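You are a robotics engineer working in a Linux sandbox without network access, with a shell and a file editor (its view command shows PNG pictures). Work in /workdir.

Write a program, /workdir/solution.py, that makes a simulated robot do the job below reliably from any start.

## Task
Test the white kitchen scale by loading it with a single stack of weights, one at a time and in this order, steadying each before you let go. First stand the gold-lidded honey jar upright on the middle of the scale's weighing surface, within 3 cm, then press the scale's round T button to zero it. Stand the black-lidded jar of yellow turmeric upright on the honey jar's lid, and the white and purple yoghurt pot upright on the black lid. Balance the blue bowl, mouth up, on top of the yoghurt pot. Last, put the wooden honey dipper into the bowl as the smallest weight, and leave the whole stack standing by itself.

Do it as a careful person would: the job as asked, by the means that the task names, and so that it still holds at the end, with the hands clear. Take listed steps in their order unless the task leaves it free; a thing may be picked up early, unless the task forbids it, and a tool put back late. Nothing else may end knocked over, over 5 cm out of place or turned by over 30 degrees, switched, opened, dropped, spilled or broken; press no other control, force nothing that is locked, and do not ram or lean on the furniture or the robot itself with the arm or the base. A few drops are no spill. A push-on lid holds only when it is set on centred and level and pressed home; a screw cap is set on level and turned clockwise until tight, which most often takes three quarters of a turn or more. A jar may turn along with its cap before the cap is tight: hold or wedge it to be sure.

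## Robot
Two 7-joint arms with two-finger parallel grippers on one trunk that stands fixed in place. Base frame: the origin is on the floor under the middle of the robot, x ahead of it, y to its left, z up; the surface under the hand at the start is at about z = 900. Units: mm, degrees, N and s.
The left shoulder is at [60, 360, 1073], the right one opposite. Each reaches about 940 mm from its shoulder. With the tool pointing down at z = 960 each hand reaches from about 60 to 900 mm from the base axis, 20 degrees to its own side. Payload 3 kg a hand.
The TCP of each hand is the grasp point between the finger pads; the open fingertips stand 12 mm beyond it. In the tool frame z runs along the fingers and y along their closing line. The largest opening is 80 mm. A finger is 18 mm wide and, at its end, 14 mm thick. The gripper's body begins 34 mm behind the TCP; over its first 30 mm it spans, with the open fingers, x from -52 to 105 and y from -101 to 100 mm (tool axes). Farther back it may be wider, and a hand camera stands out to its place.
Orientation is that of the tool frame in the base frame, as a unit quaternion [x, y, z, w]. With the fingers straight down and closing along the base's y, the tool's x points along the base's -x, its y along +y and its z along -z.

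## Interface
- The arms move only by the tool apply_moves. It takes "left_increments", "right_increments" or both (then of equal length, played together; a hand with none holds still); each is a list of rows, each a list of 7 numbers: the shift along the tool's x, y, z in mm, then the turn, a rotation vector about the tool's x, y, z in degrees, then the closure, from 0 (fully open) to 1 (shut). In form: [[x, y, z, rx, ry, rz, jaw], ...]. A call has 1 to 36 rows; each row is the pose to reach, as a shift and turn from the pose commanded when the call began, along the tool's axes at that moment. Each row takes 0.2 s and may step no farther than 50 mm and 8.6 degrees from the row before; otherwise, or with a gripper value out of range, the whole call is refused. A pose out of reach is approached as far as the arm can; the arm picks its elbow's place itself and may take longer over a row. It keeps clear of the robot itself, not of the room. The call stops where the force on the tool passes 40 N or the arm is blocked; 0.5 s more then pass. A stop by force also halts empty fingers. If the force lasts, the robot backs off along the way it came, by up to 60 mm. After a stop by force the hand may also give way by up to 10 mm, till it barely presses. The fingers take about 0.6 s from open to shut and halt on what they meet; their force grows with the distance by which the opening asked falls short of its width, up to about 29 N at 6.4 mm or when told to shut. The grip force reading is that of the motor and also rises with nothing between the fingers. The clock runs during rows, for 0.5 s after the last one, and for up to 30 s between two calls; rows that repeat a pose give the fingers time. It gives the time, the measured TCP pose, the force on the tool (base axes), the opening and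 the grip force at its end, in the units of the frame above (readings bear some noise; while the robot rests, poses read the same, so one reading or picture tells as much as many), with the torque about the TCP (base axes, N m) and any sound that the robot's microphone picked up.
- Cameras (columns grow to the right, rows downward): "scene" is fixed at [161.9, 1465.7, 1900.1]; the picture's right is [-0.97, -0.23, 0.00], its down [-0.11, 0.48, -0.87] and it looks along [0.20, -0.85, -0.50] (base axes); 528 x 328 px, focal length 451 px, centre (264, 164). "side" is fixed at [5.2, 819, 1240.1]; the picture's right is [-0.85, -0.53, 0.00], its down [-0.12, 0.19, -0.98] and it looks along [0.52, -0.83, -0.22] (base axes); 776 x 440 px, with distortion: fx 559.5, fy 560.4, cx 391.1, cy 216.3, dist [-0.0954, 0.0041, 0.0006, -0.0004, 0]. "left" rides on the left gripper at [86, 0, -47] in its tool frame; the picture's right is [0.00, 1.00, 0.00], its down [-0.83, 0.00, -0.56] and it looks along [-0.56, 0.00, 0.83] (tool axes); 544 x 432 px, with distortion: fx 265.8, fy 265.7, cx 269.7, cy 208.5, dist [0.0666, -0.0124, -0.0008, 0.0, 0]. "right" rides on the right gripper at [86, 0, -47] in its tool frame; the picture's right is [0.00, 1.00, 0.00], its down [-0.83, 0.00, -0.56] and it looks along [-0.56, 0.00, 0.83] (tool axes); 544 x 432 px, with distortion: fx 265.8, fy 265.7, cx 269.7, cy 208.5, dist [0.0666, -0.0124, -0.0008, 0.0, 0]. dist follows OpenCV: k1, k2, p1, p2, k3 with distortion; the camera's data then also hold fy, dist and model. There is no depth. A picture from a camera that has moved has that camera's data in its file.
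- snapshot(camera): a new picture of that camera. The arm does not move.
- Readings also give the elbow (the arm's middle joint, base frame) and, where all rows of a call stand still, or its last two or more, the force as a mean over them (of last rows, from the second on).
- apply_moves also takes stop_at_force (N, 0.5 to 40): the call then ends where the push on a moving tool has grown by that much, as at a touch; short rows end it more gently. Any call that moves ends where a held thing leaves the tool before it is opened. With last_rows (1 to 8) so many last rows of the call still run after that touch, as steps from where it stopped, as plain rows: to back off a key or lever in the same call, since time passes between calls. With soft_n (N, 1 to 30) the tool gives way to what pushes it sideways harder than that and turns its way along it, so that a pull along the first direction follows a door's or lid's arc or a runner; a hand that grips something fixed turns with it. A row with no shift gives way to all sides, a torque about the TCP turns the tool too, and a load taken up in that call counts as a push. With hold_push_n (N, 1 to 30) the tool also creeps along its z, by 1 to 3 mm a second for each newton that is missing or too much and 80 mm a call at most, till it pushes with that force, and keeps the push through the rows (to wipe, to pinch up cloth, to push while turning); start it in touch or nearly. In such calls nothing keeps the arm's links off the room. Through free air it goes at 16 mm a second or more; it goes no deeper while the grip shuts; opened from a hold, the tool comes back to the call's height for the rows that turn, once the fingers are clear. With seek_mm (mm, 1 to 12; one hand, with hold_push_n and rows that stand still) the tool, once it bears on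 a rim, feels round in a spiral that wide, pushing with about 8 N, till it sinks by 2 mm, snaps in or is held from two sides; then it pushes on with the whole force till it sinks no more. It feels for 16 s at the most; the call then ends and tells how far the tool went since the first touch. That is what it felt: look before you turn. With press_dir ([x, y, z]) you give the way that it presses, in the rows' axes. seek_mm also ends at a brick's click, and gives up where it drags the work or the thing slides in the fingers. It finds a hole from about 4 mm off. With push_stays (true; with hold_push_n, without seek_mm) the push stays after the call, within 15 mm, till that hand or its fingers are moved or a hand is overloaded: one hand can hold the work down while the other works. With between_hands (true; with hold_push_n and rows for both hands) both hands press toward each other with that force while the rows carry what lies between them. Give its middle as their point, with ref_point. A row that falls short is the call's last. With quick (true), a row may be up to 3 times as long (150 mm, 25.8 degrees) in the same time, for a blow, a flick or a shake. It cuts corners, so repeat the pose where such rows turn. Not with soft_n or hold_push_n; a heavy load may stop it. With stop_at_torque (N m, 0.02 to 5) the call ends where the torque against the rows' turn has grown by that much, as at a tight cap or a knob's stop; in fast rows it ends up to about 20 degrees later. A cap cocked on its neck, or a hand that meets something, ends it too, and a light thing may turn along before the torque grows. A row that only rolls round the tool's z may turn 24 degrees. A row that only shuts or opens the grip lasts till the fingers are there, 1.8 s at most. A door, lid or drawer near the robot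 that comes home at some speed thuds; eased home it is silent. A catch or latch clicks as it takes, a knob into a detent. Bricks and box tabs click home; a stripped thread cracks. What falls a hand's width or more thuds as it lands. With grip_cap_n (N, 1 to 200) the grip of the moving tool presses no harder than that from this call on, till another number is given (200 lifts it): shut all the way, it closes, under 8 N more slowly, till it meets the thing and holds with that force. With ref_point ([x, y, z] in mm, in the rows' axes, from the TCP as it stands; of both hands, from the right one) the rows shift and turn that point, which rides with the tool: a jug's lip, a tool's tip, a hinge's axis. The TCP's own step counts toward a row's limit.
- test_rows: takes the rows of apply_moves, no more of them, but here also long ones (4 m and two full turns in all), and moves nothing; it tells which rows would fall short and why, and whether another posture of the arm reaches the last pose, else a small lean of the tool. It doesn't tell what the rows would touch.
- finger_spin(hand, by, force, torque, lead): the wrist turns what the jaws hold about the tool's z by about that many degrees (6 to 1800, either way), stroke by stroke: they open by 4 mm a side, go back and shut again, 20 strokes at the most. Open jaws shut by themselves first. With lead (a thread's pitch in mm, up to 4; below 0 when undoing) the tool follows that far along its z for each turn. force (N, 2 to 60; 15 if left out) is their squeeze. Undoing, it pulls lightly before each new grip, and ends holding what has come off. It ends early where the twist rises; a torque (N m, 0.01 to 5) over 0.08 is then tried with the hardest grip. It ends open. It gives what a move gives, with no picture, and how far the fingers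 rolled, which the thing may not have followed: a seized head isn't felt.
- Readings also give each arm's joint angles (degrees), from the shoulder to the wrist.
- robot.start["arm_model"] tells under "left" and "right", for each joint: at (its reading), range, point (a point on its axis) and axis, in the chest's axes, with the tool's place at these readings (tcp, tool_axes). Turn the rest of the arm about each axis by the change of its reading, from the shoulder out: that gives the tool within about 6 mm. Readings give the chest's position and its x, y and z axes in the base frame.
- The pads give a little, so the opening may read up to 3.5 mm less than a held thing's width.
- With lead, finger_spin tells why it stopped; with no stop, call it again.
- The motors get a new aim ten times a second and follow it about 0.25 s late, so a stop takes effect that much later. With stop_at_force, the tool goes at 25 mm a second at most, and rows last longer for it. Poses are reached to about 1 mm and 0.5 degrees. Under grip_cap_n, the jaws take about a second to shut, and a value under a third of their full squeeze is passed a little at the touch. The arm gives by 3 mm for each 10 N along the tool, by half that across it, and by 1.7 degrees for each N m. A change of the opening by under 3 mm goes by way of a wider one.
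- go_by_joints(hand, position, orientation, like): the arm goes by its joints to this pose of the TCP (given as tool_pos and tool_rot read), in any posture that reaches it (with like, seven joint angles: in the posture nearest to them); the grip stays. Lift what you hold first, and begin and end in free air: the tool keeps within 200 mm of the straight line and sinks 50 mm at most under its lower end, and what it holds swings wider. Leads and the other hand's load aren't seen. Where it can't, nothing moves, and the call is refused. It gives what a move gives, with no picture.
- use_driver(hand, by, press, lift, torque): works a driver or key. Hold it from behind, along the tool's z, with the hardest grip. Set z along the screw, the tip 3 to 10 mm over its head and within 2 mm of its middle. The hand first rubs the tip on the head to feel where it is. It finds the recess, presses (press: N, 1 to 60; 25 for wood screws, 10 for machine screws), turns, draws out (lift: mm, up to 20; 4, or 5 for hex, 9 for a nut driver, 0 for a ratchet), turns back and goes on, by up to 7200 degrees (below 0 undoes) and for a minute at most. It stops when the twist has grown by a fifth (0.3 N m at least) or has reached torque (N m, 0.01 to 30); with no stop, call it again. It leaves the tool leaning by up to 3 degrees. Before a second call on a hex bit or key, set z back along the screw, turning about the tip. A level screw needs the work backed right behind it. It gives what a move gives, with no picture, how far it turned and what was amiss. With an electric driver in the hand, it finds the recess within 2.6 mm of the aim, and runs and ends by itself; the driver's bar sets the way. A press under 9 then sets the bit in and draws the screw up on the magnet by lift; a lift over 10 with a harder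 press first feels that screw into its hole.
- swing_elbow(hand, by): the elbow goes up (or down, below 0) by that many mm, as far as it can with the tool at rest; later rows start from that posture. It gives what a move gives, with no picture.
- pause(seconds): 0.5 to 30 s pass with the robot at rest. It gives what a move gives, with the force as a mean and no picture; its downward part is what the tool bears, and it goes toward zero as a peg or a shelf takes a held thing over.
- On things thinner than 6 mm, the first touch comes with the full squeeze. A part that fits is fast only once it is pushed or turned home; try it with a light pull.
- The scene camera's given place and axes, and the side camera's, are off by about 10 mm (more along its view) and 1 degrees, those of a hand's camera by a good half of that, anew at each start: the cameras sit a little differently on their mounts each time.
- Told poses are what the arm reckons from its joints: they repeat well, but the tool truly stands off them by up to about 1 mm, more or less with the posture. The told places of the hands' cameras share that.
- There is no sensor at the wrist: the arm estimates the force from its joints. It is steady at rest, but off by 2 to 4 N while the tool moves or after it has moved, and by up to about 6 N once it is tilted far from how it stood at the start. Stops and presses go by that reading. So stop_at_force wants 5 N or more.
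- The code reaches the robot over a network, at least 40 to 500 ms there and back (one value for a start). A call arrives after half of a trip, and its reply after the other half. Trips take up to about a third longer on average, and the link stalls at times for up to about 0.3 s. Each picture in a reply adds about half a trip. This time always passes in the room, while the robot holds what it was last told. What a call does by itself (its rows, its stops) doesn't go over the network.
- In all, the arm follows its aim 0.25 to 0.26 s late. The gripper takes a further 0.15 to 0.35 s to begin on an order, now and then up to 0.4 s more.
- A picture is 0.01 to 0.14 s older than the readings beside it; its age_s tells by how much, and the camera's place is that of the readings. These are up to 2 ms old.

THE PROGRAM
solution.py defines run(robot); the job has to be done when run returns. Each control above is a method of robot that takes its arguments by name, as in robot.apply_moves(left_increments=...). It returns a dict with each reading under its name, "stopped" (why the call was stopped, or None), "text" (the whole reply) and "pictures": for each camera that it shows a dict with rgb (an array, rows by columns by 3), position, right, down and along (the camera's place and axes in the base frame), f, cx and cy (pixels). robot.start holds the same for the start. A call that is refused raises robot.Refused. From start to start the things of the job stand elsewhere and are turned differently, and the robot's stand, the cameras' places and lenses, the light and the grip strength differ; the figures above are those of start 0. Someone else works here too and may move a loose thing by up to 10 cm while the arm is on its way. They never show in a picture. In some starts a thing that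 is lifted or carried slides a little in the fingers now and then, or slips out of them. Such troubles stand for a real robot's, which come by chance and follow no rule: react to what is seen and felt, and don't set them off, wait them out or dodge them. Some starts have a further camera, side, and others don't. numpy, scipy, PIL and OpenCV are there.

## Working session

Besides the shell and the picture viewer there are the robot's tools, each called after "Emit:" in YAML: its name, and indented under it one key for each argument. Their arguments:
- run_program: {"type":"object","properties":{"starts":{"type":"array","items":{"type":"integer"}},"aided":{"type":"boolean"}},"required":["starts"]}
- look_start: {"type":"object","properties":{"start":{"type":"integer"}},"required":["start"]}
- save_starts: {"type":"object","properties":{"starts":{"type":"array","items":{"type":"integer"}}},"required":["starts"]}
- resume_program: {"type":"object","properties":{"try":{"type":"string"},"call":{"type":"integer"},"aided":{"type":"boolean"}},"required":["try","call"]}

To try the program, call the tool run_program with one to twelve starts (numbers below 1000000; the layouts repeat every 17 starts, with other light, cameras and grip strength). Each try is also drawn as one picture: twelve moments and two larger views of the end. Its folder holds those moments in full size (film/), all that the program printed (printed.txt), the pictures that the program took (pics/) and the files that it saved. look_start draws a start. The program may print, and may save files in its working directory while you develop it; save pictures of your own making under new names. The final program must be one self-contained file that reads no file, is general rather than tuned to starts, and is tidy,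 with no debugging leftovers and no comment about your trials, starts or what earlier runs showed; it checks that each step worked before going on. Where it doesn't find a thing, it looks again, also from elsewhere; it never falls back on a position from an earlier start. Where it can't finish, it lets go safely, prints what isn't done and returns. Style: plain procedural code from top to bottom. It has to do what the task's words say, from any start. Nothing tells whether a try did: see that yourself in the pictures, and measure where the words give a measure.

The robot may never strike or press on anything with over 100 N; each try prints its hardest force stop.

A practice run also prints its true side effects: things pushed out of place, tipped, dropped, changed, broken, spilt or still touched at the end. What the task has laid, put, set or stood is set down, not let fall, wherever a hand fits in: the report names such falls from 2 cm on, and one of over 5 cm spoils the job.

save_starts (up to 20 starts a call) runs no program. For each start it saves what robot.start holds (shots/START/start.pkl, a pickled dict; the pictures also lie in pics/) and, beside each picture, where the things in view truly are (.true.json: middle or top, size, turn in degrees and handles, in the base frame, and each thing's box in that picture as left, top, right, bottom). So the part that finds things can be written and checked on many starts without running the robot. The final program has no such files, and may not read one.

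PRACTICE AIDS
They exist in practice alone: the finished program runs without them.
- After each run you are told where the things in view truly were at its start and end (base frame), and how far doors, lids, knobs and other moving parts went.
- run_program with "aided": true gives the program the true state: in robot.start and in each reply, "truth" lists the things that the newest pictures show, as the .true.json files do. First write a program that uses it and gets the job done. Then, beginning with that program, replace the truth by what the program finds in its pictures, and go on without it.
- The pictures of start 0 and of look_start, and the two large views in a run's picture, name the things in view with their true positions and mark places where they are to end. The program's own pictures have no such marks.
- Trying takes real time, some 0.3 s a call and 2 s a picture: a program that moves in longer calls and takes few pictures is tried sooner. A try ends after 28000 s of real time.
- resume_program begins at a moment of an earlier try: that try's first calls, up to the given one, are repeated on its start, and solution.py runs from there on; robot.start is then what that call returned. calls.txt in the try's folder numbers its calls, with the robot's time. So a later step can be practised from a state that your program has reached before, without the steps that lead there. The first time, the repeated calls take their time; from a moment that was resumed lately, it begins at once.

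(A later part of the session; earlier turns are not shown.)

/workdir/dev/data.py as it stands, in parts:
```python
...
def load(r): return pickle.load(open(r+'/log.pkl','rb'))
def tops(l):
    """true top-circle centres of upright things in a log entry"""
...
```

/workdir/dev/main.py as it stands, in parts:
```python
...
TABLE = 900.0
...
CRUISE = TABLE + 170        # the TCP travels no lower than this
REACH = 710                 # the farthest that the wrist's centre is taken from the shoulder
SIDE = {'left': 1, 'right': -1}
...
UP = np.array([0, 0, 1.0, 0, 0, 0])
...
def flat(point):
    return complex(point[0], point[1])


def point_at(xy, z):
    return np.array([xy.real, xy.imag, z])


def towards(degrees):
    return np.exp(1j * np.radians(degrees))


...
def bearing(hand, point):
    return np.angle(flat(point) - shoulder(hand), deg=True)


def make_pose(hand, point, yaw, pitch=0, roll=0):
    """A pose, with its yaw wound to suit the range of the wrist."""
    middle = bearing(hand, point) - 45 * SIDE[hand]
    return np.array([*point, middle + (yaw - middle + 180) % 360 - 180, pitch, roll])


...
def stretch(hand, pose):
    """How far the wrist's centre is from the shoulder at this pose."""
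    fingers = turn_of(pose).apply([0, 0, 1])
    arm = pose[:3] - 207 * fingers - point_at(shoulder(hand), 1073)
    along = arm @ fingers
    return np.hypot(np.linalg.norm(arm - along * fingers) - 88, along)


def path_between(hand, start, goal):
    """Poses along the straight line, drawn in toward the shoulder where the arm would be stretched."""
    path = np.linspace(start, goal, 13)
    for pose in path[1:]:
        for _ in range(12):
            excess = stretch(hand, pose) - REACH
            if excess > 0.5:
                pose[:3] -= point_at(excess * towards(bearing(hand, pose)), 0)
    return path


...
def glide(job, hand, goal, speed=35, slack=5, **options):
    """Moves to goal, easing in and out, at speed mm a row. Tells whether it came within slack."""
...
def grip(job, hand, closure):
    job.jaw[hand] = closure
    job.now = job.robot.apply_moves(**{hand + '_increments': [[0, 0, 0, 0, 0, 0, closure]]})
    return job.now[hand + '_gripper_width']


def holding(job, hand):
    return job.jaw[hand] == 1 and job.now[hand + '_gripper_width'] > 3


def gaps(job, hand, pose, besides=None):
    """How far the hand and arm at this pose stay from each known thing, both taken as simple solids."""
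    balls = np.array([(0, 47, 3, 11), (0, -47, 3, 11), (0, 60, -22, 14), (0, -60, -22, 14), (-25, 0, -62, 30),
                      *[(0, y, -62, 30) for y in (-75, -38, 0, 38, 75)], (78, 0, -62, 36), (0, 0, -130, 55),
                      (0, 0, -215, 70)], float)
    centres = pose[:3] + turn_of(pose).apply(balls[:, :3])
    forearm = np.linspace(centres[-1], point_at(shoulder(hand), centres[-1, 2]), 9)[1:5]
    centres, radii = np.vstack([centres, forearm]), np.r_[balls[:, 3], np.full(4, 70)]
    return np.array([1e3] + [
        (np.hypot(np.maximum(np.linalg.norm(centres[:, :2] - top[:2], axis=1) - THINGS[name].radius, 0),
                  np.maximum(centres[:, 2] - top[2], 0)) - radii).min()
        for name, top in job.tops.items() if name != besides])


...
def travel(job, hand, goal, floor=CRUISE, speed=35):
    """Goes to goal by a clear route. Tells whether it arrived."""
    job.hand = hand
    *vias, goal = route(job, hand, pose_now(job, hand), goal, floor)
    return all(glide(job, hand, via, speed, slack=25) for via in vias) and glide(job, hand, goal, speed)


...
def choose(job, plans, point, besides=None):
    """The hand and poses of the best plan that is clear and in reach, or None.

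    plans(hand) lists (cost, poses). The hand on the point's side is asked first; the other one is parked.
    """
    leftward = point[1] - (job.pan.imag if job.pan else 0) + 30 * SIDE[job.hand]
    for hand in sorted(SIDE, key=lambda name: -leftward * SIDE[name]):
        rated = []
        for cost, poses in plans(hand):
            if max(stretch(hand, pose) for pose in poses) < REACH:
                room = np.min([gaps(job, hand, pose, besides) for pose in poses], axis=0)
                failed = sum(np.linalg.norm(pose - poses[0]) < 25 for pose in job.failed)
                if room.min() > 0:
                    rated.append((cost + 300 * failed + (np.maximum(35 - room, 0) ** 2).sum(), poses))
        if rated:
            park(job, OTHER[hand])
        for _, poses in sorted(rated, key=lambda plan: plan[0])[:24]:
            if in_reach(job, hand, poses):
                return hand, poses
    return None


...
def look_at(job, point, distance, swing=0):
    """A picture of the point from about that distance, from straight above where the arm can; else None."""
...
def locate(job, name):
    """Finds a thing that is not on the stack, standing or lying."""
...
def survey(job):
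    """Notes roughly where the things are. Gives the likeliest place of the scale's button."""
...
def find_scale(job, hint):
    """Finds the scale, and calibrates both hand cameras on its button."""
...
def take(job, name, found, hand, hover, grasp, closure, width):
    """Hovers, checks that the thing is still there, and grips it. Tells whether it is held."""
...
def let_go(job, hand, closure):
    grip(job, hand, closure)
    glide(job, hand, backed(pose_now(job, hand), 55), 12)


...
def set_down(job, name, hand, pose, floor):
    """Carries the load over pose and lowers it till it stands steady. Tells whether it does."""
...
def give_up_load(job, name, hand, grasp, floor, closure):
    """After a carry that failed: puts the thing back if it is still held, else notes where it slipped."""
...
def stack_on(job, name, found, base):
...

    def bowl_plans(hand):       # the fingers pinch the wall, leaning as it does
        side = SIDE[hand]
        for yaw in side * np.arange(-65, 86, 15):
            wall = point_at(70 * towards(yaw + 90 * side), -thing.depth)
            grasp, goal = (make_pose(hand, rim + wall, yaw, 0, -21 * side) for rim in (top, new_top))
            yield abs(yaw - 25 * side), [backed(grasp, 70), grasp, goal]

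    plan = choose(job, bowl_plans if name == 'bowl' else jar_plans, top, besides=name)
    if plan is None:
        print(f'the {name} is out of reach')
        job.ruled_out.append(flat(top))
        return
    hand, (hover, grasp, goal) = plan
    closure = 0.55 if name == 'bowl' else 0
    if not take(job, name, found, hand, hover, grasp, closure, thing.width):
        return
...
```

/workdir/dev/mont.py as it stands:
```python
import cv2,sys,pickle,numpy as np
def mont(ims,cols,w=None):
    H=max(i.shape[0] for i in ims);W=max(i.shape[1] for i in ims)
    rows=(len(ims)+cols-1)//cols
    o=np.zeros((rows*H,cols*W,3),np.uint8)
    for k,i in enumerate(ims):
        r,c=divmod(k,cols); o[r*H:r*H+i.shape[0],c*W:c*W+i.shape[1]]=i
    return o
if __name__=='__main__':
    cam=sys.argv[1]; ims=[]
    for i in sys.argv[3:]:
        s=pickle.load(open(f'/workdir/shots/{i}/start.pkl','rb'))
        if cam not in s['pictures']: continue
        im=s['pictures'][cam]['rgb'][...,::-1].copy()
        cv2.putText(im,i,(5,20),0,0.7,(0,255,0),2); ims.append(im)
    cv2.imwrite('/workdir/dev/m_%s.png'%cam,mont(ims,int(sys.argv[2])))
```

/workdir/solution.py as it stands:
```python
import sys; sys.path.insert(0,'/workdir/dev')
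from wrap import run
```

```bash
cd /workdir; cat -n dev/main.py | sed -n 760,900p; grep -n -i "dipper\|test" runs/014_start100/out.txt | tail -40
```

```text
   760	
   761	
   762	def fetch_dipper(job, found):
   763	    """Takes a dipper that lies far out by its head, with a leaning hand, and lays it on a vacated place."""
   764	    def plans(hand):
   765	        for spot, free in job.spare:
   766	            inward = bearing(hand, point_at(spot, 0)) + 180
   767	            cramped = 2 * (75 - free) + 4 * max(0, 240 - abs(spot - job.pan))
   768	            for askew in (0, 15, -15, 30, -30, 45, -45):
   769	                for yaw in (found.heading + askew, found.heading + askew + 180):
   770	                    if towards(yaw - bearing(hand, found.point)).real < -0.6:
   771	                        grasp = make_pose(hand, found.point + (0, 0, 6), yaw, 35)
   772	                        head = spot + 35 * towards(inward + found.heading - yaw)
   773	                        goal = make_pose(hand, point_at(head, TABLE + 17), inward, 35)
   774	                        yield cramped + abs(askew), [grasp + 70 * UP, grasp, goal]
   775	
   776	    plan = choose(job, plans, found.point, besides='dipper')
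   777	    if plan is None:
   778	        raise RuntimeError('the dipper is out of reach')
   779	    hand, (hover, grasp, goal) = plan
   780	    if not take(job, 'dipper', found, hand, hover, grasp, 0.4, 21):
   781	        return
   782	    del job.tops['dipper']
   783	    if set_down(job, 'dipper', hand, goal + UP, CRUISE):
   784	        job.tops['dipper'] = point_at(flat(goal), TABLE + 11)
   785	        let_go(job, hand, 0.4)
   786	    else:
   787	        give_up_load(job, 'dipper', hand, grasp, CRUISE, 0.4)
   788	
   789	
   790	def add_dipper(job):
   791	    """One try at laying the dipper in the bowl. Tells whether it was let go there."""
   792	    found, rim = locate(job, 'dipper'), job.tops['bowl']
   793	    neck = found.point + point_at(-29 * towards(found.heading), 2.5)
   794	
   795	    def plans(hand):
   796	        for flip in (0, 180):
   797	            grasp = make_pose(hand, neck, found.heading + flip)
   798	            yaw = bearing(hand, rim)
   799	            over = make_pose(hand, rim + point_at(7 * towards(yaw + flip), 45), yaw)
   800	            yield abs(grasp[3] - bearing(hand, neck)), [grasp + 65 * UP, grasp, over]
   801	
   802	    plan = choose(job, plans, neck, besides='dipper')
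   803	    if plan is None:
   804	        fetch_dipper(job, found)
   805	        return False
   806	    hand, (hover, grasp, over) = plan
   807	    if not take(job, 'dipper', found, hand, hover, grasp, 0.5, 9):
   808	        return False
   809	    del job.tops['dipper']
   810	    if not (travel(job, hand, over, over[2], 25) and holding(job, hand)):
   811	        give_up_load(job, 'dipper', hand, grasp, CRUISE, 0.5)
   812	        return True
   813	    for _ in range(2):
   814	        if glide(job, hand, over - 69 * UP, 5, stop_at_force=5):
   815	            break
   816	    job.now = job.robot.pause(seconds=0.8)
   817	    let_go(job, hand, 0.72)
   818	    return True
   819	
   820	
   821	def dipper_in_bowl(job):
   822	    rim = job.tops['bowl']
   823	    for swing in (0, 40):
   824	        pic = look_at(job, rim, 170, swing)
   825	        if pic and match(pic, 'dipper in bowl', rim - (0, 0, 36), 60).score > 0.4:
   826	            return True
   827	    return False
   828	
   829	
   830	# ---------------------------------------------------------------- the job
   831	
   832	def load_scale(job):
   833	    find_scale(job, survey(job))
   834	    tries = [0] * (len(STACK) + 1)
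   835	    while tries[job.count] < TRIES:
   836	        before = job.count
   837	        tries[before] += 1
   838	        if before < len(STACK):
   839	            job.count = add_to_stack(job, before)
   840	        elif add_dipper(job):
   841	            job.count = count_stack(job, before)
   842	            if job.count == before and dipper_in_bowl(job):
   843	                return
   844	        if job.count != before:
   845	            job.failed, job.ruled_out = [], []
   846	    raise RuntimeError(f'{TRIES} tries did not place the {list(THINGS)[job.count]}')
   847	
   848	
   849	def run(robot):
   850	    job = SimpleNamespace(
   851	        robot=robot, now=robot.start, hand='right', jaw={'left': 0, 'right': 0}, mount={hand: np.zeros(6) for hand in SIDE},
   852	        button=None, pan=None, scale_turn=None,     # the scale's button, middle and heading
   853	        tops={},                                    # where the top of each thing was last seen
   854	        spare=[],                                   # vacated places on the table, each with its free radius
   855	        failed=[], ruled_out=[],                    # poses and places that came to nothing
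   856	        count=0)                                    # how many things stand on the scale
   857	    try:
   858	        load_scale(job)
   859	        print('done: the scale was zeroed and the whole stack stands')
   860	    except (RuntimeError, robot.Refused) as trouble:
   861	        print(f'not finished: {trouble}; still to be placed: {", ".join(list(THINGS)[job.count:])}')
   862	    for hand in SIDE:
   863	        park(job, hand)
100:      dipper 0.88 [ 901.8 -126.5  911. ] -132 err [ 0.3 -0.3]
101:[174] add_dipper/fetch_dipper/take/grip right [ 902.4 -125.2  916.8] w 20.9 F [-2.8, 0.0, 2.0]  
102:[180] add_dipper/fetch_dipper/let_go/grip right [ 617.  -192.9  916.2] w 48.1 F [-2.0, 0.4, 2.7]  
104:      dipper 0.83 [ 615.1 -192.1  911. ] -163 err [-0.4  0.4]
105:[193] snap #42 right add_dipper/fetch_dipper/take/snap at [ 615.2 -191.   987.6]
106:      dipper 0.87 [ 615.4 -192.8  911. ] -164 err [-0.  -0.3]
107:[195] add_dipper/fetch_dipper/take/grip right [ 615.6 -192.6  916.1] w 20.9 F [-1.8, 0.0, 1.3]  
108:[201] add_dipper/fetch_dipper/let_go/grip right [ 617.7 -192.7  917.2] w 48.1 F [-2.5, 0.0, 2.1]  
110:      dipper 0.87 [ 618.2 -191.9  911. ] -163 err [-0.3  0.6]
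111:[214] snap #44 right add_dipper/fetch_dipper/take/snap at [ 617.2 -192.3  987. ]
112:      dipper 0.87 [ 617.5 -192.3  911. ] -164 err [-0.9  0.2]
113:[216] add_dipper/fetch_dipper/take/grip right [ 618.2 -191.8  916.8] w 21.2 F [-2.1, 0.1, 1.0]  
114:[222] add_dipper/fetch_dipper/let_go/grip right [ 617.7 -192.2  917. ] w 48.1 F [-1.5, -0.4, 2.6]  
116:      dipper 0.83 [ 617.  -191.3  911. ] -165 err [-0.3  0.6]
117:[235] snap #46 right add_dipper/fetch_dipper/take/snap at [ 617.6 -191.6  986.9]
118:      dipper 0.86 [ 616.5 -192.1  911. ] -165 err [-0.8 -0.3]
119:[237] add_dipper/fetch_dipper/take/grip right [ 616.8 -191.5  917.2] w 21.2 F [-2.4, -1.8, 3.3]  
120:[241] fetch_dipper/set_down/touch_down/glide right [ 617.2 -192.8  916.5] w 21.2 F [-1.2, 0.0, 2.8] l changed by as much as was asked; the commanded pose now lies on the  
121:[243] add_dipper/fetch_dipper/let_go/grip right [ 617.2 -192.8  916.4] w 48.1 F [-0.5, 0.7, 2.6]  
123:      dipper 0.85 [ 616.8 -190.6  911. ] -164 err [-0.6  0.9]
124:[256] snap #48 right add_dipper/fetch_dipper/take/snap at [ 616.1 -191.3  986.2]
125:      dipper 0.86 [ 616.3 -190.7  911. ] -164 err [-1.1  0.8]
126:[258] add_dipper/fetch_dipper/take/grip right [ 616.6 -190.8  917.1] w 21.2 F [-1.1, 1.2, 1.8]  
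127:[264] add_dipper/fetch_dipper/let_go/grip right [ 617.  -192.4  916.5] w 48.3 F [-2.7, -0.7, 2.0]  
129:      dipper 0.85 [ 618.1 -191.5  911. ] -164 err [0.6 1. ]
130:[277] snap #50 right add_dipper/fetch_dipper/take/snap at [ 618.7 -190.8  986.7]
131:      dipper 0.88 [ 617.1 -192.7  911. ] -164 err [-0.4 -0.2]
132:[279] add_dipper/fetch_dipper/take/grip right [ 618.  -191.9  917.4] w 21.2 F [-2.1, -0.2, 0.8]  
133:[285] add_dipper/fetch_dipper/let_go/grip right [ 617.3 -192.3  917.1] w 48.1 F [-1.4, 0.7, 1.3]  
135:      dipper 0.85 [ 617.  -191.4  911. ] -164 err [-0.4  1.1]
136:[298] snap #52 right add_dipper/fetch_dipper/take/snap at [ 616.5 -193.   987.6]
137:      dipper 0.88 [ 616.3 -192.   911. ] -164 err [-1.1  0.5]
138:[300] add_dipper/fetch_dipper/take/grip right [ 617.5 -191.6  916.4] w 20.9 F [-1.6, -1.0, 2.0]  
139:[306] add_dipper/fetch_dipper/let_go/grip right [ 616.7 -192.2  917. ] w 48.1 F [-2.0, -0.9, 1.8]  
141:      dipper 0.84 [ 616.2 -191.2  911. ] -164 err [-0.3  0.2]
142:[319] snap #54 right add_dipper/fetch_dipper/take/snap at [ 614.8 -191.5  987. ]
143:      dipper 0.86 [ 615.2 -191.1  911. ] -164 err [-1.3  0.3]
144:[321] add_dipper/fetch_dipper/take/grip right [ 617.  -191.6  916.7] w 20.9 F [-0.5, 0.5, 2.0]  
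145:[327] add_dipper/fetch_dipper/let_go/grip right [ 617.7 -192.8  916.7] w 48.1 F [-1.3, -1.1, 2.1]  
146:not finished: 8 tries did not place the dipper; still to be placed: dipper
```

```bash
cd /workdir; cat dev/data.py; ls shots | head -80 | tr '\n' ' '; python3 - <<'E'
import sys,json,glob,numpy as np
sys.path.insert(0,'dev'); import main as m
for s in range(17):
    T={}
    for f in glob.glob(f'shots/{s}/pics/*.true.json')+glob.glob(f'shots/{s+102}/pics/*.true.json'):
        d=json.load(open(f)); d=d if isinstance(d,list) else d.get('things',d)
        for t in d: T[t['name']]=t
    if s==0: print(T.keys())
    b=np.array(T['kitchen scale tare button']['centre'][:2]); pan=b+(104,55)
    d=np.array(T['honey dipper']['centre'][:2]) if 'honey dipper' in T else pan+(339,-148)
    neck=d+9*np.array([np.cos(np.radians(-132)),np.sin(np.radians(-132))])
    print(s,pan.round(),'R %.0f L %.0f'%(np.hypot(*(pan-(60,-360))),np.hypot(*(pan-(60,360)))),'neck stretch %.0f'%m.stretch('right',np.r_[neck,978,0,0,0]),[ (k[:6],np.round(T[k]['centre'][:2]).tolist()) for k in ('lid','black jar lid','yoghurt pot','cereal bowl','honey dipper') if k in T])
E
```

```text
import pickle,glob,numpy as np
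RUNS=sorted(glob.glob('/workdir/runs/005_*')+glob.glob('/workdir/runs/006_*')+glob.glob('/workdir/runs/012_*'))
def load(r): return pickle.load(open(r+'/log.pkl','rb'))
def tops(l):
    """true top-circle centres of upright things in a log entry"""
    o={}
    for t in l['truth'] or []:
        n=t['name']
        if n=='kitchen scale tare button': o['button']=np.array(t['handles'][0],float)
        if n=='kitchen scale pan': o['pan']=np.array(t['top'],float)
        if n=='honey dipper': o['dipper']=np.array(list(t['centre'])+[t['yaw']],float)
        k={'lid':'honey','black jar lid':'turmeric','yoghurt pot':'yoghurt','cereal bowl':'bowl'}.get(n)
        if k and t['size'][0]>50 and t['tilt']<4: o[k]=np.array(list(t['centre'][:2])+[t['foot_top_z'][1]],float)
    return o
0 1 10 100 101 102 103 104 105 106 107 108 109 11 110 111 112 113 114 115 116 117 118 119 12 120 121 122 123 124 125 126 127 128 129 13 130 131 132 133 134 135 136 137 138 139 14 15 16 2 3 4 5 6 7 8 9 dict_keys(['honey jar', 'kitchen scale pan', 'kitchen scale tare button', 'turmeric jar', 'lid', 'yoghurt pot', 'black jar lid', 'cereal bowl', 'honey dipper', 'wooden spoon', 'cooktop plus key', 'dried flower', 'cooktop minus key', 'glass mug', 'steel saucepan', 'tea strainer', 'kitchen scale'])
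0 [438.   0.] R 522 L 522 neck stretch 662 [('lid', [870.0, -490.0]), ('black ', [578.0, 158.0]), ('yoghur', [336.0, 325.0]), ('cereal', [500.0, -233.0]), ('honey ', [777.0, -148.0])]
1 [488.  50.] R 593 L 528 neck stretch 723 [('lid', [920.0, -440.0]), ('black ', [617.0, 196.0]), ('yoghur', [369.0, 286.0]), ('cereal', [550.0, -183.0]), ('honey ', [827.0, -98.0])]
2 [488.  50.] R 593 L 528 neck stretch 723 [('lid', [411.0, -211.0]), ('black ', [626.0, 269.0]), ('yoghur', [340.0, 385.0]), ('cereal', [550.0, -183.0]), ('honey ', [827.0, -98.0])]
3 [538.   0.] R 598 L 598 neck stretch 757 [('lid', [970.0, -490.0]), ('black ', [410.0, 169.0]), ('yoghur', [384.0, 411.0]), ('cereal', [600.0, -233.0]), ('honey ', [877.0, -148.0])]
4 [438.  50.] R 558 L 489 neck stretch 677 [('lid', [358.0, -303.0]), ('black ', [422.0, 375.0]), ('yoghur', [301.0, 230.0]), ('cereal', [500.0, -183.0]), ('honey ', [777.0, -98.0])]
5 [538.   0.] R 598 L 598 neck stretch 757 [('lid', [410.0, -222.0]), ('black ', [471.0, 378.0]), ('yoghur', [329.0, 402.0]), ('cereal', [600.0, -233.0]), ('honey ', [877.0, -148.0])]
6 [438.   0.] R 522 L 522 neck stretch 662 [('lid', [283.0, -137.0]), ('black ', [369.0, 322.0]), ('yoghur', [348.0, 194.0]), ('cereal', [500.0, -233.0]), ('honey ', [777.0, -148.0])]Traceback (most recent call last):
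  File "<stdin>", line 9, in <module>
KeyError: 'kitchen scale tare button'
```

```bash
cd /workdir; python3 - <<'E'
import sys,json,glob,numpy as np
sys.path.insert(0,'dev'); import main as m
for s in range(17):
    T={}
    for f in sum([glob.glob(f'shots/{k}/pics/*.true.json') for k in range(140) if k%17==s],[]):
        d=json.load(open(f)); d=d if isinstance(d,list) else d.get('things',d)
        for t in d: T[t['name']]=t
    pan=np.array(T['cereal bowl']['centre'][:2])-(62,-233)
    d=pan+(339,-148)
    neck=d+9*np.array([np.cos(np.radians(-132)),np.sin(np.radians(-132))])
    print(s,pan.round(),'R %.0f L %.0f'%(np.hypot(*(pan-(60,-360))),np.hypot(*(pan-(60,360)))),'neck stretch %.0f'%m.stretch('right',np.r_[neck,978,0,0,0]),[ (k[:6],np.round(T[k]['centre'][:2]).tolist()) for k in ('lid','black jar lid','yoghurt pot','cereal bowl','honey dipper') if k in T])
E
```

```text
0 [438.   0.] R 522 L 522 neck stretch 662 [('lid', [870.0, -490.0]), ('black ', [578.0, 158.0]), ('yoghur', [336.0, 325.0]), ('cereal', [500.0, -233.0]), ('honey ', [777.0, -148.0])]
1 [488.  50.] R 593 L 528 neck stretch 723 [('lid', [337.0, -388.0]), ('black ', [617.0, 196.0]), ('yoghur', [369.0, 286.0]), ('cereal', [550.0, -183.0]), ('honey ', [827.0, -98.0])]
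2 [488.  50.] R 593 L 528 neck stretch 723 [('lid', [411.0, -211.0]), ('black ', [626.0, 269.0]), ('yoghur', [340.0, 385.0]), ('cereal', [550.0, -183.0]), ('honey ', [827.0, -98.0])]
3 [538.   0.] R 598 L 598 neck stretch 757 [('lid', [427.0, -384.0]), ('black ', [410.0, 169.0]), ('yoghur', [384.0, 411.0]), ('cereal', [600.0, -233.0]), ('honey ', [877.0, -148.0])]
4 [438.  50.] R 558 L 489 neck stretch 677 [('lid', [870.0, -440.0]), ('black ', [422.0, 375.0]), ('yoghur', [301.0, 230.0]), ('cereal', [500.0, -183.0]), ('honey ', [777.0, -98.0])]
5 [538.   0.] R 598 L 598 neck stretch 757 [('lid', [410.0, -222.0]), ('black ', [471.0, 378.0]), ('yoghur', [329.0, 402.0]), ('cereal', [600.0, -233.0]), ('honey ', [877.0, -148.0])]
6 [438.   0.] R 522 L 522 neck stretch 662 [('lid', [283.0, -137.0]), ('black ', [369.0, 322.0]), ('yoghur', [348.0, 194.0]), ('cereal', [500.0, -233.0]), ('honey ', [777.0, -148.0])]
7 [488. 100.] R 628 L 501 neck stretch 740 [('lid', [920.0, -390.0]), ('black ', [427.0, 460.0]), ('yoghur', [376.0, 250.0]), ('cereal', [550.0, -133.0]), ('honey ', [827.0, -48.0])]
8 [538.   0.] R 598 L 598 neck stretch 757 [('lid', [430.0, -290.0]), ('black ', [472.0, 311.0]), ('yoghur', [376.0, 416.0]), ('cereal', [600.0, -233.0]), ('honey ', [877.0, -148.0])]
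9 [538.   0.] R 598 L 598 neck stretch 757 [('lid', [449.0, -399.0]), ('black ', [524.0, 264.0]), ('yoghur', [368.0, 388.0]), ('cereal', [600.0, -233.0]), ('honey ', [877.0, -148.0])]
10 [488.  50.] R 593 L 528 neck stretch 723 [('lid', [308.0, -227.0]), ('black ', [563.0, 286.0]), ('yoghur', [362.0, 303.0]), ('cereal', [550.0, -183.0]), ('honey ', [827.0, -98.0])]
11 [488.  50.] R 593 L 528 neck stretch 723 [('lid', [387.0, -97.0]), ('black ', [517.0, 274.0]), ('yoghur', [383.0, 271.0]), ('cereal', [550.0, -183.0]), ('honey ', [827.0, -98.0])]
12 [538.  50.] R 630 L 570 neck stretch 770 [('lid', [396.0, -98.0]), ('black ', [565.0, 236.0]), ('yoghur', [345.0, 73.0]), ('cereal', [600.0, -183.0]), ('honey ', [877.0, -98.0])]
13 [588. -50.] R 612 L 668 neck stretch 795 [('lid', [449.0, -395.0]), ('black ', [545.0, 262.0]), ('yoghur', [585.0, 95.0]), ('cereal', [650.0, -283.0]), ('honey ', [927.0, -198.0])]
14 [488.  50.] R 593 L 528 neck stretch 723 [('lid', [350.0, -103.0]), ('black ', [572.0, 224.0]), ('yoghur', [431.0, 425.0]), ('cereal', [550.0, -183.0]), ('honey ', [827.0, -98.0])]
15 [588.  50.] R 668 L 612 neck stretch 818 [('lid', [505.0, -195.0]), ('black ', [614.0, 209.0]), ('yoghur', [430.0, 308.0]), ('cereal', [650.0, -183.0]), ('honey ', [927.0, -98.0])]
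16 [538.  50.] R 630 L 570 neck stretch 770 [('lid', [353.0, -235.0]), ('black ', [717.0, 202.0]), ('yoghur', [421.0, 281.0]), ('cereal', [600.0, -183.0]), ('honey ', [877.0, -98.0])]
```

```bash
cd /workdir; python3 - <<'E'
import re
s=open('dev/main.py').read()
a=s.index('def fetch_dipper'); b=s.index('def dipper_in_bowl')
new='''def dipper_plans(job, hand, head, heading):
    """Ways to take the dipper by its neck and bring it over the bowl: cost, poses, and the pose in the bowl."""
    rim, neck = job.tops['bowl'], point_at(head - 29 * towards(heading), TABLE + 13.5)
    for flip in (0, 180):
        grasp, yaw = make_pose(hand, neck, heading + flip), bearing(hand, rim)
        inside = make_pose(hand, rim + point_at(7 * towards(yaw + flip), -24), yaw)
        over = path_between(hand, inside, inside + 69 * UP)[-1]
        if max(stretch(hand, inside), stretch(hand, grasp + 65 * UP)) < REACH:
            yield abs(grasp[3] - bearing(hand, neck)), [grasp + 65 * UP, grasp, over], inside


'''
print(s[a:b][:10])
E
cat dev/view.py; ls runs/006_start2; grep -n "" runs/006_start2/calls.txt | sed -n 60,95p
```

```text
def fetch_
import sys,pickle,cv2,numpy as np
sys.path.insert(0,'/workdir/dev')
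from mont import mont
L=pickle.load(open(sys.argv[1]+'/log.pkl','rb')); sc=float(sys.argv[2]); cols=int(sys.argv[3])
idx=[int(i) for i in sys.argv[4:]] or range(len(L))
ims=[]
for i in idx:
    im=cv2.resize(L[i]['pic']['rgb'][...,::-1],None,fx=sc,fy=sc,interpolation=cv2.INTER_AREA if sc<1 else cv2.INTER_CUBIC)
    cv2.putText(im,f"{i} {L[i]['tag']}",(3,14),0,0.5,(0,255,0),1); ims.append(im)
cv2.imwrite('/workdir/dev/v.png',mont(ims,cols))
calls.txt
film
film.png
log.pkl
out.txt
pics
printed.txt
solution.py
trace.pkl
60:60 92.2 s apply_moves
61:61 94.4 s apply_moves
62:62 94.5 s snapshot
63:63 98.8 s apply_moves
64:64 102.0 s apply_moves
65:65 103.3 s apply_moves
66:66 103.5 s snapshot
67:67 105.3 s apply_moves
68:68 105.4 s snapshot
69:69 107.1 s apply_moves
70:70 107.2 s snapshot
71:71 109.0 s apply_moves
72:72 109.1 s snapshot
73:73 112.8 s apply_moves
74:74 112.9 s snapshot
75:75 114.5 s apply_moves
76:76 116.3 s apply_moves
77:77 116.4 s snapshot
78:78 119.7 s apply_moves
79:79 121.0 s apply_moves
80:80 121.2 s snapshot
81:81 123.0 s apply_moves
82:82 123.1 s snapshot
```

```bash
cd /workdir; cat dev/lib.py | head -80; python3 - <<'E'
import sys,json,glob,numpy as np
T={}
for f in glob.glob('shots/1/pics/*.true.json')+glob.glob('shots/0/pics/*.true.json'):
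    d=json.load(open(f)); d=d if isinstance(d,list) else d.get('things',d)
    for t in d: T[t['name']+str(t.get('size',[0])[0]>50)]=t
for k,t in T.items(): print({a:b for a,b in t.items() if a!='box'})
E
```

```text
import numpy as np, pickle, os, time
from scipy.spatial.transform import Rotation as Rot
np.set_printoptions(precision=1,suppress=True,linewidth=200)
DOWN=Rot.from_quat([0,1,0,0])
def down(yaw=0,pitch=0,roll=0):
    return Rot.from_euler('ZYX',[yaw,pitch,roll],degrees=True)*DOWN
class B:
    def __init__(s,robot):
        s.robot=robot; s.r=robot.start; s.jaw={'left':0,'right':0}; s.log=[]; s.T={}
        for h in s.jaw:
            if s.r[h+'_grasp_force']>5: s.jaw[h]=1
        s.upd(robot.start)
    def upd(s,r):
        for t in r.get('truth',[]):
            if t['name']=='lid' and t['size'][0]<50: continue
            s.T[t['name']]=t
    def pose(s,h):
        return np.array(s.r[h+'_tool_pos'],float), Rot.from_quat(s.r[h+'_tool_rot'])
    def rows(s,h,p,R,speed=35,n=None):
        p0,R0=s.pose(h)
        d=R0.inv().apply(np.array(p)-p0); w=np.degrees((R0.inv()*R).as_rotvec())
        n=n or int(max(np.linalg.norm(d)/speed,np.linalg.norm(w)/(speed*.2))*1.25)+2
        u=np.linspace(0,1,n+1); v=np.minimum(1,np.minimum(u[1:],1-u[:-1])/0.2); f=np.cumsum(v)/v.sum()
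        return [list(d*k)+list(w*k)+[s.jaw[h]] for k in f]
    def go(s,h,p,R=None,speed=35,**kw):
        R=R or s.pose(h)[1]
        while True:
            rows=s.rows(h,p,R,speed)
            s.r=s.robot.apply_moves(**{h+'_increments':rows[:36]},**kw)
            if s.r['stopped'] or len(rows)<=36: break
        q,Q=s.pose(h)
        e=np.linalg.norm(q-p); a=np.degrees((Q.inv()*R).magnitude())
        if s.r['stopped'] or e>2 or a>1: print('go',h,np.array(p),'->',q,'ang %.1f'%a,s.r['stopped'],s.r[h+'_wrist_force'])
        return s.r['stopped']
    def grip(s,h,j,n=1,**kw):
        s.jaw[h]=j
        s.r=s.robot.apply_moves(**{h+'_increments':[[0,0,0,0,0,0,j]]*n},**kw)
        print('grip',h,j,s.r[h+'_gripper_width'],s.r[h+'_grasp_force'],s.r[h+'_wrist_force'],s.r['stopped'])
    def snap(s,c,tag=''):
        r=s.robot.snapshot(camera=c); s.upd(r)
        s.log.append(dict(tag=tag,cam=c,pic=r['pictures'][c],truth=r.get('truth'),r={k:v for k,v in s.r.items() if k not in('pictures','truth','text','arm_model')}))
        pickle.dump(s.log,open('log.pkl','wb'))
        return r
    def show(s,*names):
        for n in names:
            t=s.T.get(n)
            if t: print('   ',n,t.get('centre',t.get('top')),'yaw',t.get('yaw'),'tilt',t.get('tilt'),t.get('foot_top_z'),t.get('now',''))
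    def c(s,n):
        t=s.T[n]; return np.array(t.get('centre',t.get('top')))
    def ok(s,h,*poses):
        p0,R0=s.pose(h)
        rows=[list(R0.inv().apply(np.array(p)-p0))+list(np.degrees((R0.inv()*R).as_rotvec()))+[s.jaw[h]] for p,R in poses]
        return s.robot.test_rows(**{h+'_increments':rows})['text']
    def rest(s,h):
        s.r=s.robot.pause(seconds=0.6); print('rest',h,s.pose(h)[0],s.r[h+'_mean force'],s.r[h+'_ft_torque'],s.r[h+'_gripper_width'])
{'name': 'honey jar', 'centre': [367.0, -266.0, 948.0], 'size': [70.0, 70.0, 96.0], 'yaw': 114.0, 'tilt': 0, 'foot_top_z': [900.0, 996.0]}
{'name': 'kitchen scale pan', 'top': [438.0, 0.0, 918.0], 'size': [146.0, 140.0], 'yaw': -90.0}
{'name': 'kitchen scale tare button', 'centre': [334.0, -55.0, 919.0], 'handles': [[334.0, -55.0, 921.0]], 'moves': 'slides', 'axis': [0.0, 0.0, -1.0], 'now': -0.0, 'shut_open': [0.0, 2.0]}
{'name': 'turmeric jar', 'centre': [578.0, 158.0, 943.0], 'size': [64.0, 64.0, 86.0], 'yaw': -170.0, 'tilt': 0, 'foot_top_z': [900.0, 986.0]}
{'name': 'lid', 'centre': [367.0, -266.0, 992.0], 'size': [60.0, 59.0, 14.0], 'yaw': 114.0, 'tilt': 0, 'foot_top_z': [985.0, 999.0]}
{'name': 'yoghurt pot', 'centre': [336.0, 325.0, 934.0], 'size': [68.0, 68.0, 67.0], 'yaw': -123.0, 'tilt': 0, 'foot_top_z': [900.0, 967.0]}
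{'name': 'black jar lid', 'centre': [578.0, 158.0, 982.0], 'size': [54.0, 54.0, 15.0], 'yaw': -170.0, 'tilt': 0, 'foot_top_z': [974.0, 989.0]}
{'name': 'cereal bowl', 'centre': [500.0, -233.0, 934.0], 'size': [150.0, 148.0, 68.0], 'yaw': -90.0, 'tilt': 0, 'foot_top_z': [900.0, 968.0]}
{'name': 'honey dipper', 'centre': [777.0, -148.0, 908.0], 'size': [108.0, 22.0, 22.0], 'yaw': -132.0, 'tilt': 6, 'foot_top_z': [892.0, 924.0]}
{'name': 'glass mug', 'centre': [740.0, -12.0, 969.0], 'size': [104.0, 80.0, 121.0], 'yaw': -90.0, 'tilt': 0, 'foot_top_z': [908.0, 1029.0]}
{'name': 'tea strainer', 'centre': [565.0, -450.0, 924.0], 'size': [184.0, 65.0, 47.0], 'yaw': 82.0, 'tilt': 0, 'foot_top_z': [900.0, 947.0], 'handles': [[559.0, -490.0, 914.0]]}
{'name': 'lid', 'centre': [920.0, -440.0, 1085.0], 'size': [44.0, 44.0, 12.0], 'yaw': -100.0, 'tilt': 0, 'foot_top_z': [1079.0, 1091.0]}
{'name': 'glass milk bottle', 'centre': [920.0, -440.0, 994.0], 'size': [72.0, 72.0, 188.0], 'yaw': -100.0, 'tilt': 0, 'foot_top_z': [900.0, 1088.0]}
{'name': 'dried flower', 'centre': [694.0, 104.0, 921.0], 'size': [180.0, 33.0, 26.0], 'yaw': -90.0, 'tilt': 0, 'foot_top_z': [908.0, 934.0]}
{'name': 'wooden spoon', 'centre': [630.0, 315.0, 908.0], 'size': [299.0, 48.0, 16.0], 'yaw': 2.0, 'tilt': 0, 'foot_top_z': [900.0, 916.0], 'handles': [[571.0, 313.0, 906.0]]}
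{'name': 'cooktop plus key', 'centre': [528.0, 426.0, 958.0], 'handles': [[528.0, 426.0, 959.0]], 'moves': 'slides', 'axis': [0.0, 0.0, -1.0], 'now': -0.0, 'shut_open': [0.0, 2.0]}
{'name': 'cooktop minus key', 'centre': [528.0, 477.0, 958.0], 'handles': [[528.0, 477.0, 959.0]], 'moves': 'slides', 'axis': [0.0, 0.0, -1.0], 'now': -0.0, 'shut_open': [0.0, 2.0]}
{'name': 'steel saucepan', 'centre': [680.0, 607.0, 1020.0], 'size': [372.0, 188.0, 124.0], 'yaw': 106.0, 'tilt': 0, 'foot_top_z': [958.0, 1082.0], 'handles': [[650.0, 712.0, 1066.0]]}
```

```bash
cd /workdir; python3 - <<'E'
s=open('dev/main.py').read()
a=s.index('def fetch_dipper'); b=s.index('def dipper_in_bowl')
new='''def dipper_plans(job, hand, head, heading):
    """The ways in which an upright hand can take the dipper by its neck and lower it into the bowl."""
    rim, neck = job.tops['bowl'], head + point_at(-29 * towards(heading), 2.5)
    for flip in (0, 180):
        grasp, yaw = make_pose(hand, neck, heading + flip), bearing(hand, rim)
        inside = make_pose(hand, rim + point_at(7 * towards(yaw + flip), -24), yaw)
        poses = [grasp + 65 * UP, grasp, path_between(hand, inside, inside + 69 * UP)[-1], inside]
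        if within_stretch(hand, poses):
            yield abs(grasp[3] - bearing(hand, neck)), poses


def fetch_dipper(job, found):
    """Takes a dipper that lies far out by its head, with a leaning hand, and lays it on a vacated place."""
    def plans(hand):
        for spot, free in job.spare:
            inward = bearing(hand, point_at(spot, 0)) + 180
            cramped = 2 * (75 - free) + 4 * max(0, 240 - abs(spot - job.pan))
            for askew in (0, 15, -15, 30, -30, 45, -45):
                for yaw in (found.heading + askew, found.heading + askew + 180):
                    heading = inward + found.heading - yaw
                    head = point_at(spot + 35 * towards(heading), TABLE + 11)
                    outward = towards(yaw - bearing(hand, found.point)).real < -0.6
                    if outward and any(any(dipper_plans(job, each, head, heading)) for each in SIDE):
                        grasp = make_pose(hand, found.point + (0, 0, 6), yaw, 35)
                        goal = make_pose(hand, head + (0, 0, 6), inward, 35)
                        yield cramped + abs(askew), [grasp + 70 * UP, grasp, goal]

    plan = choose(job, plans, found.point, besides=['dipper'])
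    if plan is None:
        raise RuntimeError('the dipper is out of reach')
    hand, (hover, grasp, goal) = plan
    if not take(job, 'dipper', found, hand, hover, grasp, 0.4, 21):
        return
    del job.tops['dipper']
    if set_down(job, 'dipper', hand, goal + UP, CRUISE):
        job.tops['dipper'] = point_at(flat(goal), TABLE + 11)
        let_go(job, hand, 0.4)
    else:
        give_up_load(job, 'dipper', hand, grasp, CRUISE, 0.4)


def add_dipper(job):
    """One try at laying the dipper in the bowl. Tells whether it was carried off."""
    found = locate(job, 'dipper')
    plan = choose(job, lambda hand: dipper_plans(job, hand, found.point, found.heading), found.point,
                  besides=['dipper', 'bowl'])
    if plan is None:
        fetch_dipper(job, found)
        return False
    hand, (hover, grasp, over, inside) = plan
    if not take(job, 'dipper', found, hand, hover, grasp, 0.5, 9):
        return False
    del job.tops['dipper']
    if not (travel(job, hand, over, over[2], 25) and holding(job, hand)):
        give_up_load(job, 'dipper', hand, grasp, CRUISE, 0.5)
        return True
    for _ in range(2):
        if glide(job, hand, inside, 5, stop_at_force=5):
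            break
    job.now = job.robot.pause(seconds=0.8)
    let_go(job, hand, 0.72)
    return True


'''
s=s[:a]+new+s[b:]
s=s.replace('''def path_between(hand, start, goal):''','''def within_stretch(hand, poses):
    return max(stretch(hand, pose) for pose in poses) < REACH + 1


def path_between(hand, start, goal):''')
s=s.replace("if max(stretch(hand, pose) for pose in poses) < REACH:\n                room","if within_stretch(hand, poses):\n                room")
s=s.replace("besides=None","besides=()").replace("if name != besides","if name not in besides").replace("besides=name","besides=[name]")
open('dev/main.py','w').write(s)
E
grep -n "besides" dev/main.py; grep -n "let_go/grip\|snap #4[01]" runs/014_start100/out.txt | head
```

```text
304:def gaps(job, hand, pose, besides=()):
315:        for name, top in job.tops.items() if name not in besides])
352:def choose(job, plans, point, besides=()):
362:                room = np.min([gaps(job, hand, pose, besides) for pose in poses], axis=0)
636:    plan = choose(job, bowl_plans if name == 'bowl' else jar_plans, top, besides=[name])
674:    plan = choose(job, plans, found.point, besides=[name])
793:    plan = choose(job, plans, found.point, besides=['dipper'])
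811:                  besides=['dipper', 'bowl'])
43:[61] add_to_stack/stack_on/let_go/grip right [ 589.1   50.8 1007.3] w 80.0 F [-1.4, 1.1, 1.0]  
61:[96] add_to_stack/stack_on/let_go/grip left [ 586.4   51.7 1096.9] w 80.0 F [-0.4, -0.5, 1.3]  
71:[116] add_to_stack/stack_on/let_go/grip left [ 585.7   50.3 1159.2] w 79.8 F [0.5, -0.9, 0.8]  
87:[147] add_to_stack/stack_on/let_go/grip right [ 555.6  -14.  1221.2] w 35.9 F [-1.3, -1.3, 2.2]  
99:[172] snap #40 right add_dipper/fetch_dipper/take/snap at [ 901.5 -125.1  987.7]
102:[180] add_dipper/fetch_dipper/let_go/grip right [ 617.  -192.9  916.2] w 48.1 F [-2.0, 0.4, 2.7]  
103:[187] snap #41 right search/measure/look_at/snap at [ 680.7 -181.6 1076.8]
108:[201] add_dipper/fetch_dipper/let_go/grip right [ 617.7 -192.7  917.2] w 48.1 F [-2.5, 0.0, 2.1]  
114:[222] add_dipper/fetch_dipper/let_go/grip right [ 617.7 -192.2  917. ] w 48.1 F [-1.5, -0.4, 2.6]  
121:[243] add_dipper/fetch_dipper/let_go/grip right [ 617.2 -192.8  916.4] w 48.1 F [-0.5, 0.7, 2.6]  
```

```bash
cd /workdir; cat > dev/knock.py <<'E'
import sys; sys.path.insert(0,'/workdir/dev')
import numpy as np, main as m, wrap
TN={'honey jar':'honey jar','turmeric jar':'turmeric jar','yoghurt pot':'yoghurt pot'}
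def truth(job,name):
    for l in job.robot.log[::-1]:
        for t in l['truth'] or []:
            if t['name']==name: return t
def knock(job,name,rng):
    found=m.locate(job,name); th=m.THINGS[name]
    def plans(hand):
        for a in rng.uniform(0,360,30):
            d=m.towards(a); p=m.flat(found.point); end=p+110*d
            if min([abs(end-m.flat(t)) -m.THINGS[n].radius for n,t in job.tops.items() if n!=name]+[abs(end-job.pan)-120,abs(end-job.button)-60])<50: continue
            if end.real<270 or end.imag>400 or end.imag<-380 or (end.real>400 and end.imag>270): continue
            s=m.make_pose(hand,m.point_at(p-(th.radius+22)*d,found.point[2]-2),0)
            yield 0,[s+60*m.UP,s,m.make_pose(hand,m.point_at(p+15*d,found.point[2]-8),0)]
    plan=m.choose(job,plans,found.point,besides=[name])
    if plan is None: print('no knock plan',name); return
    hand,(h,s,e)=plan
    m.grip(job,hand,1); m.travel(job,hand,h); m.glide(job,hand,s,20); m.glide(job,hand,e,25); m.glide(job,hand,e+80*m.UP)
    job.robot.pause(seconds=4)
    job.tops[name]=m.point_at(m.flat(e),970)
def views(job,name):
    m.look_at(job,m.point_at(m.flat(job.tops[name]),930),330)
    t=truth(job,name); print(name,t)
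    p=np.array(t['centre'],float)
    for d,sw,off in ((190,0,0),(190,40,25j),(190,-40,-25),(280,0,90+60j),(420,0,-100j)):
        m.look_at(job,p+m.point_at(off,0),d,sw)
    print(name,truth(job,name))
def body(job):
    m.find_scale(job,m.survey(job)); print('MOUNT',{k:v.round(3).tolist() for k,v in job.mount.items()})
    import pickle; pickle.dump(job.mount,open('mount.pkl','wb'))
    rng=np.random.default_rng(int(abs(job.robot.start['left_tool_pos'][0])*10))
    for name in TN:
        knock(job,name,rng); views(job,name)
def run(robot):
    m.load_scale=body
    wrap.run(robot)
E
echo "import sys; sys.path.insert(0,'/workdir/dev')
from knock import run" > solution.py
```

```text
(no output)
```

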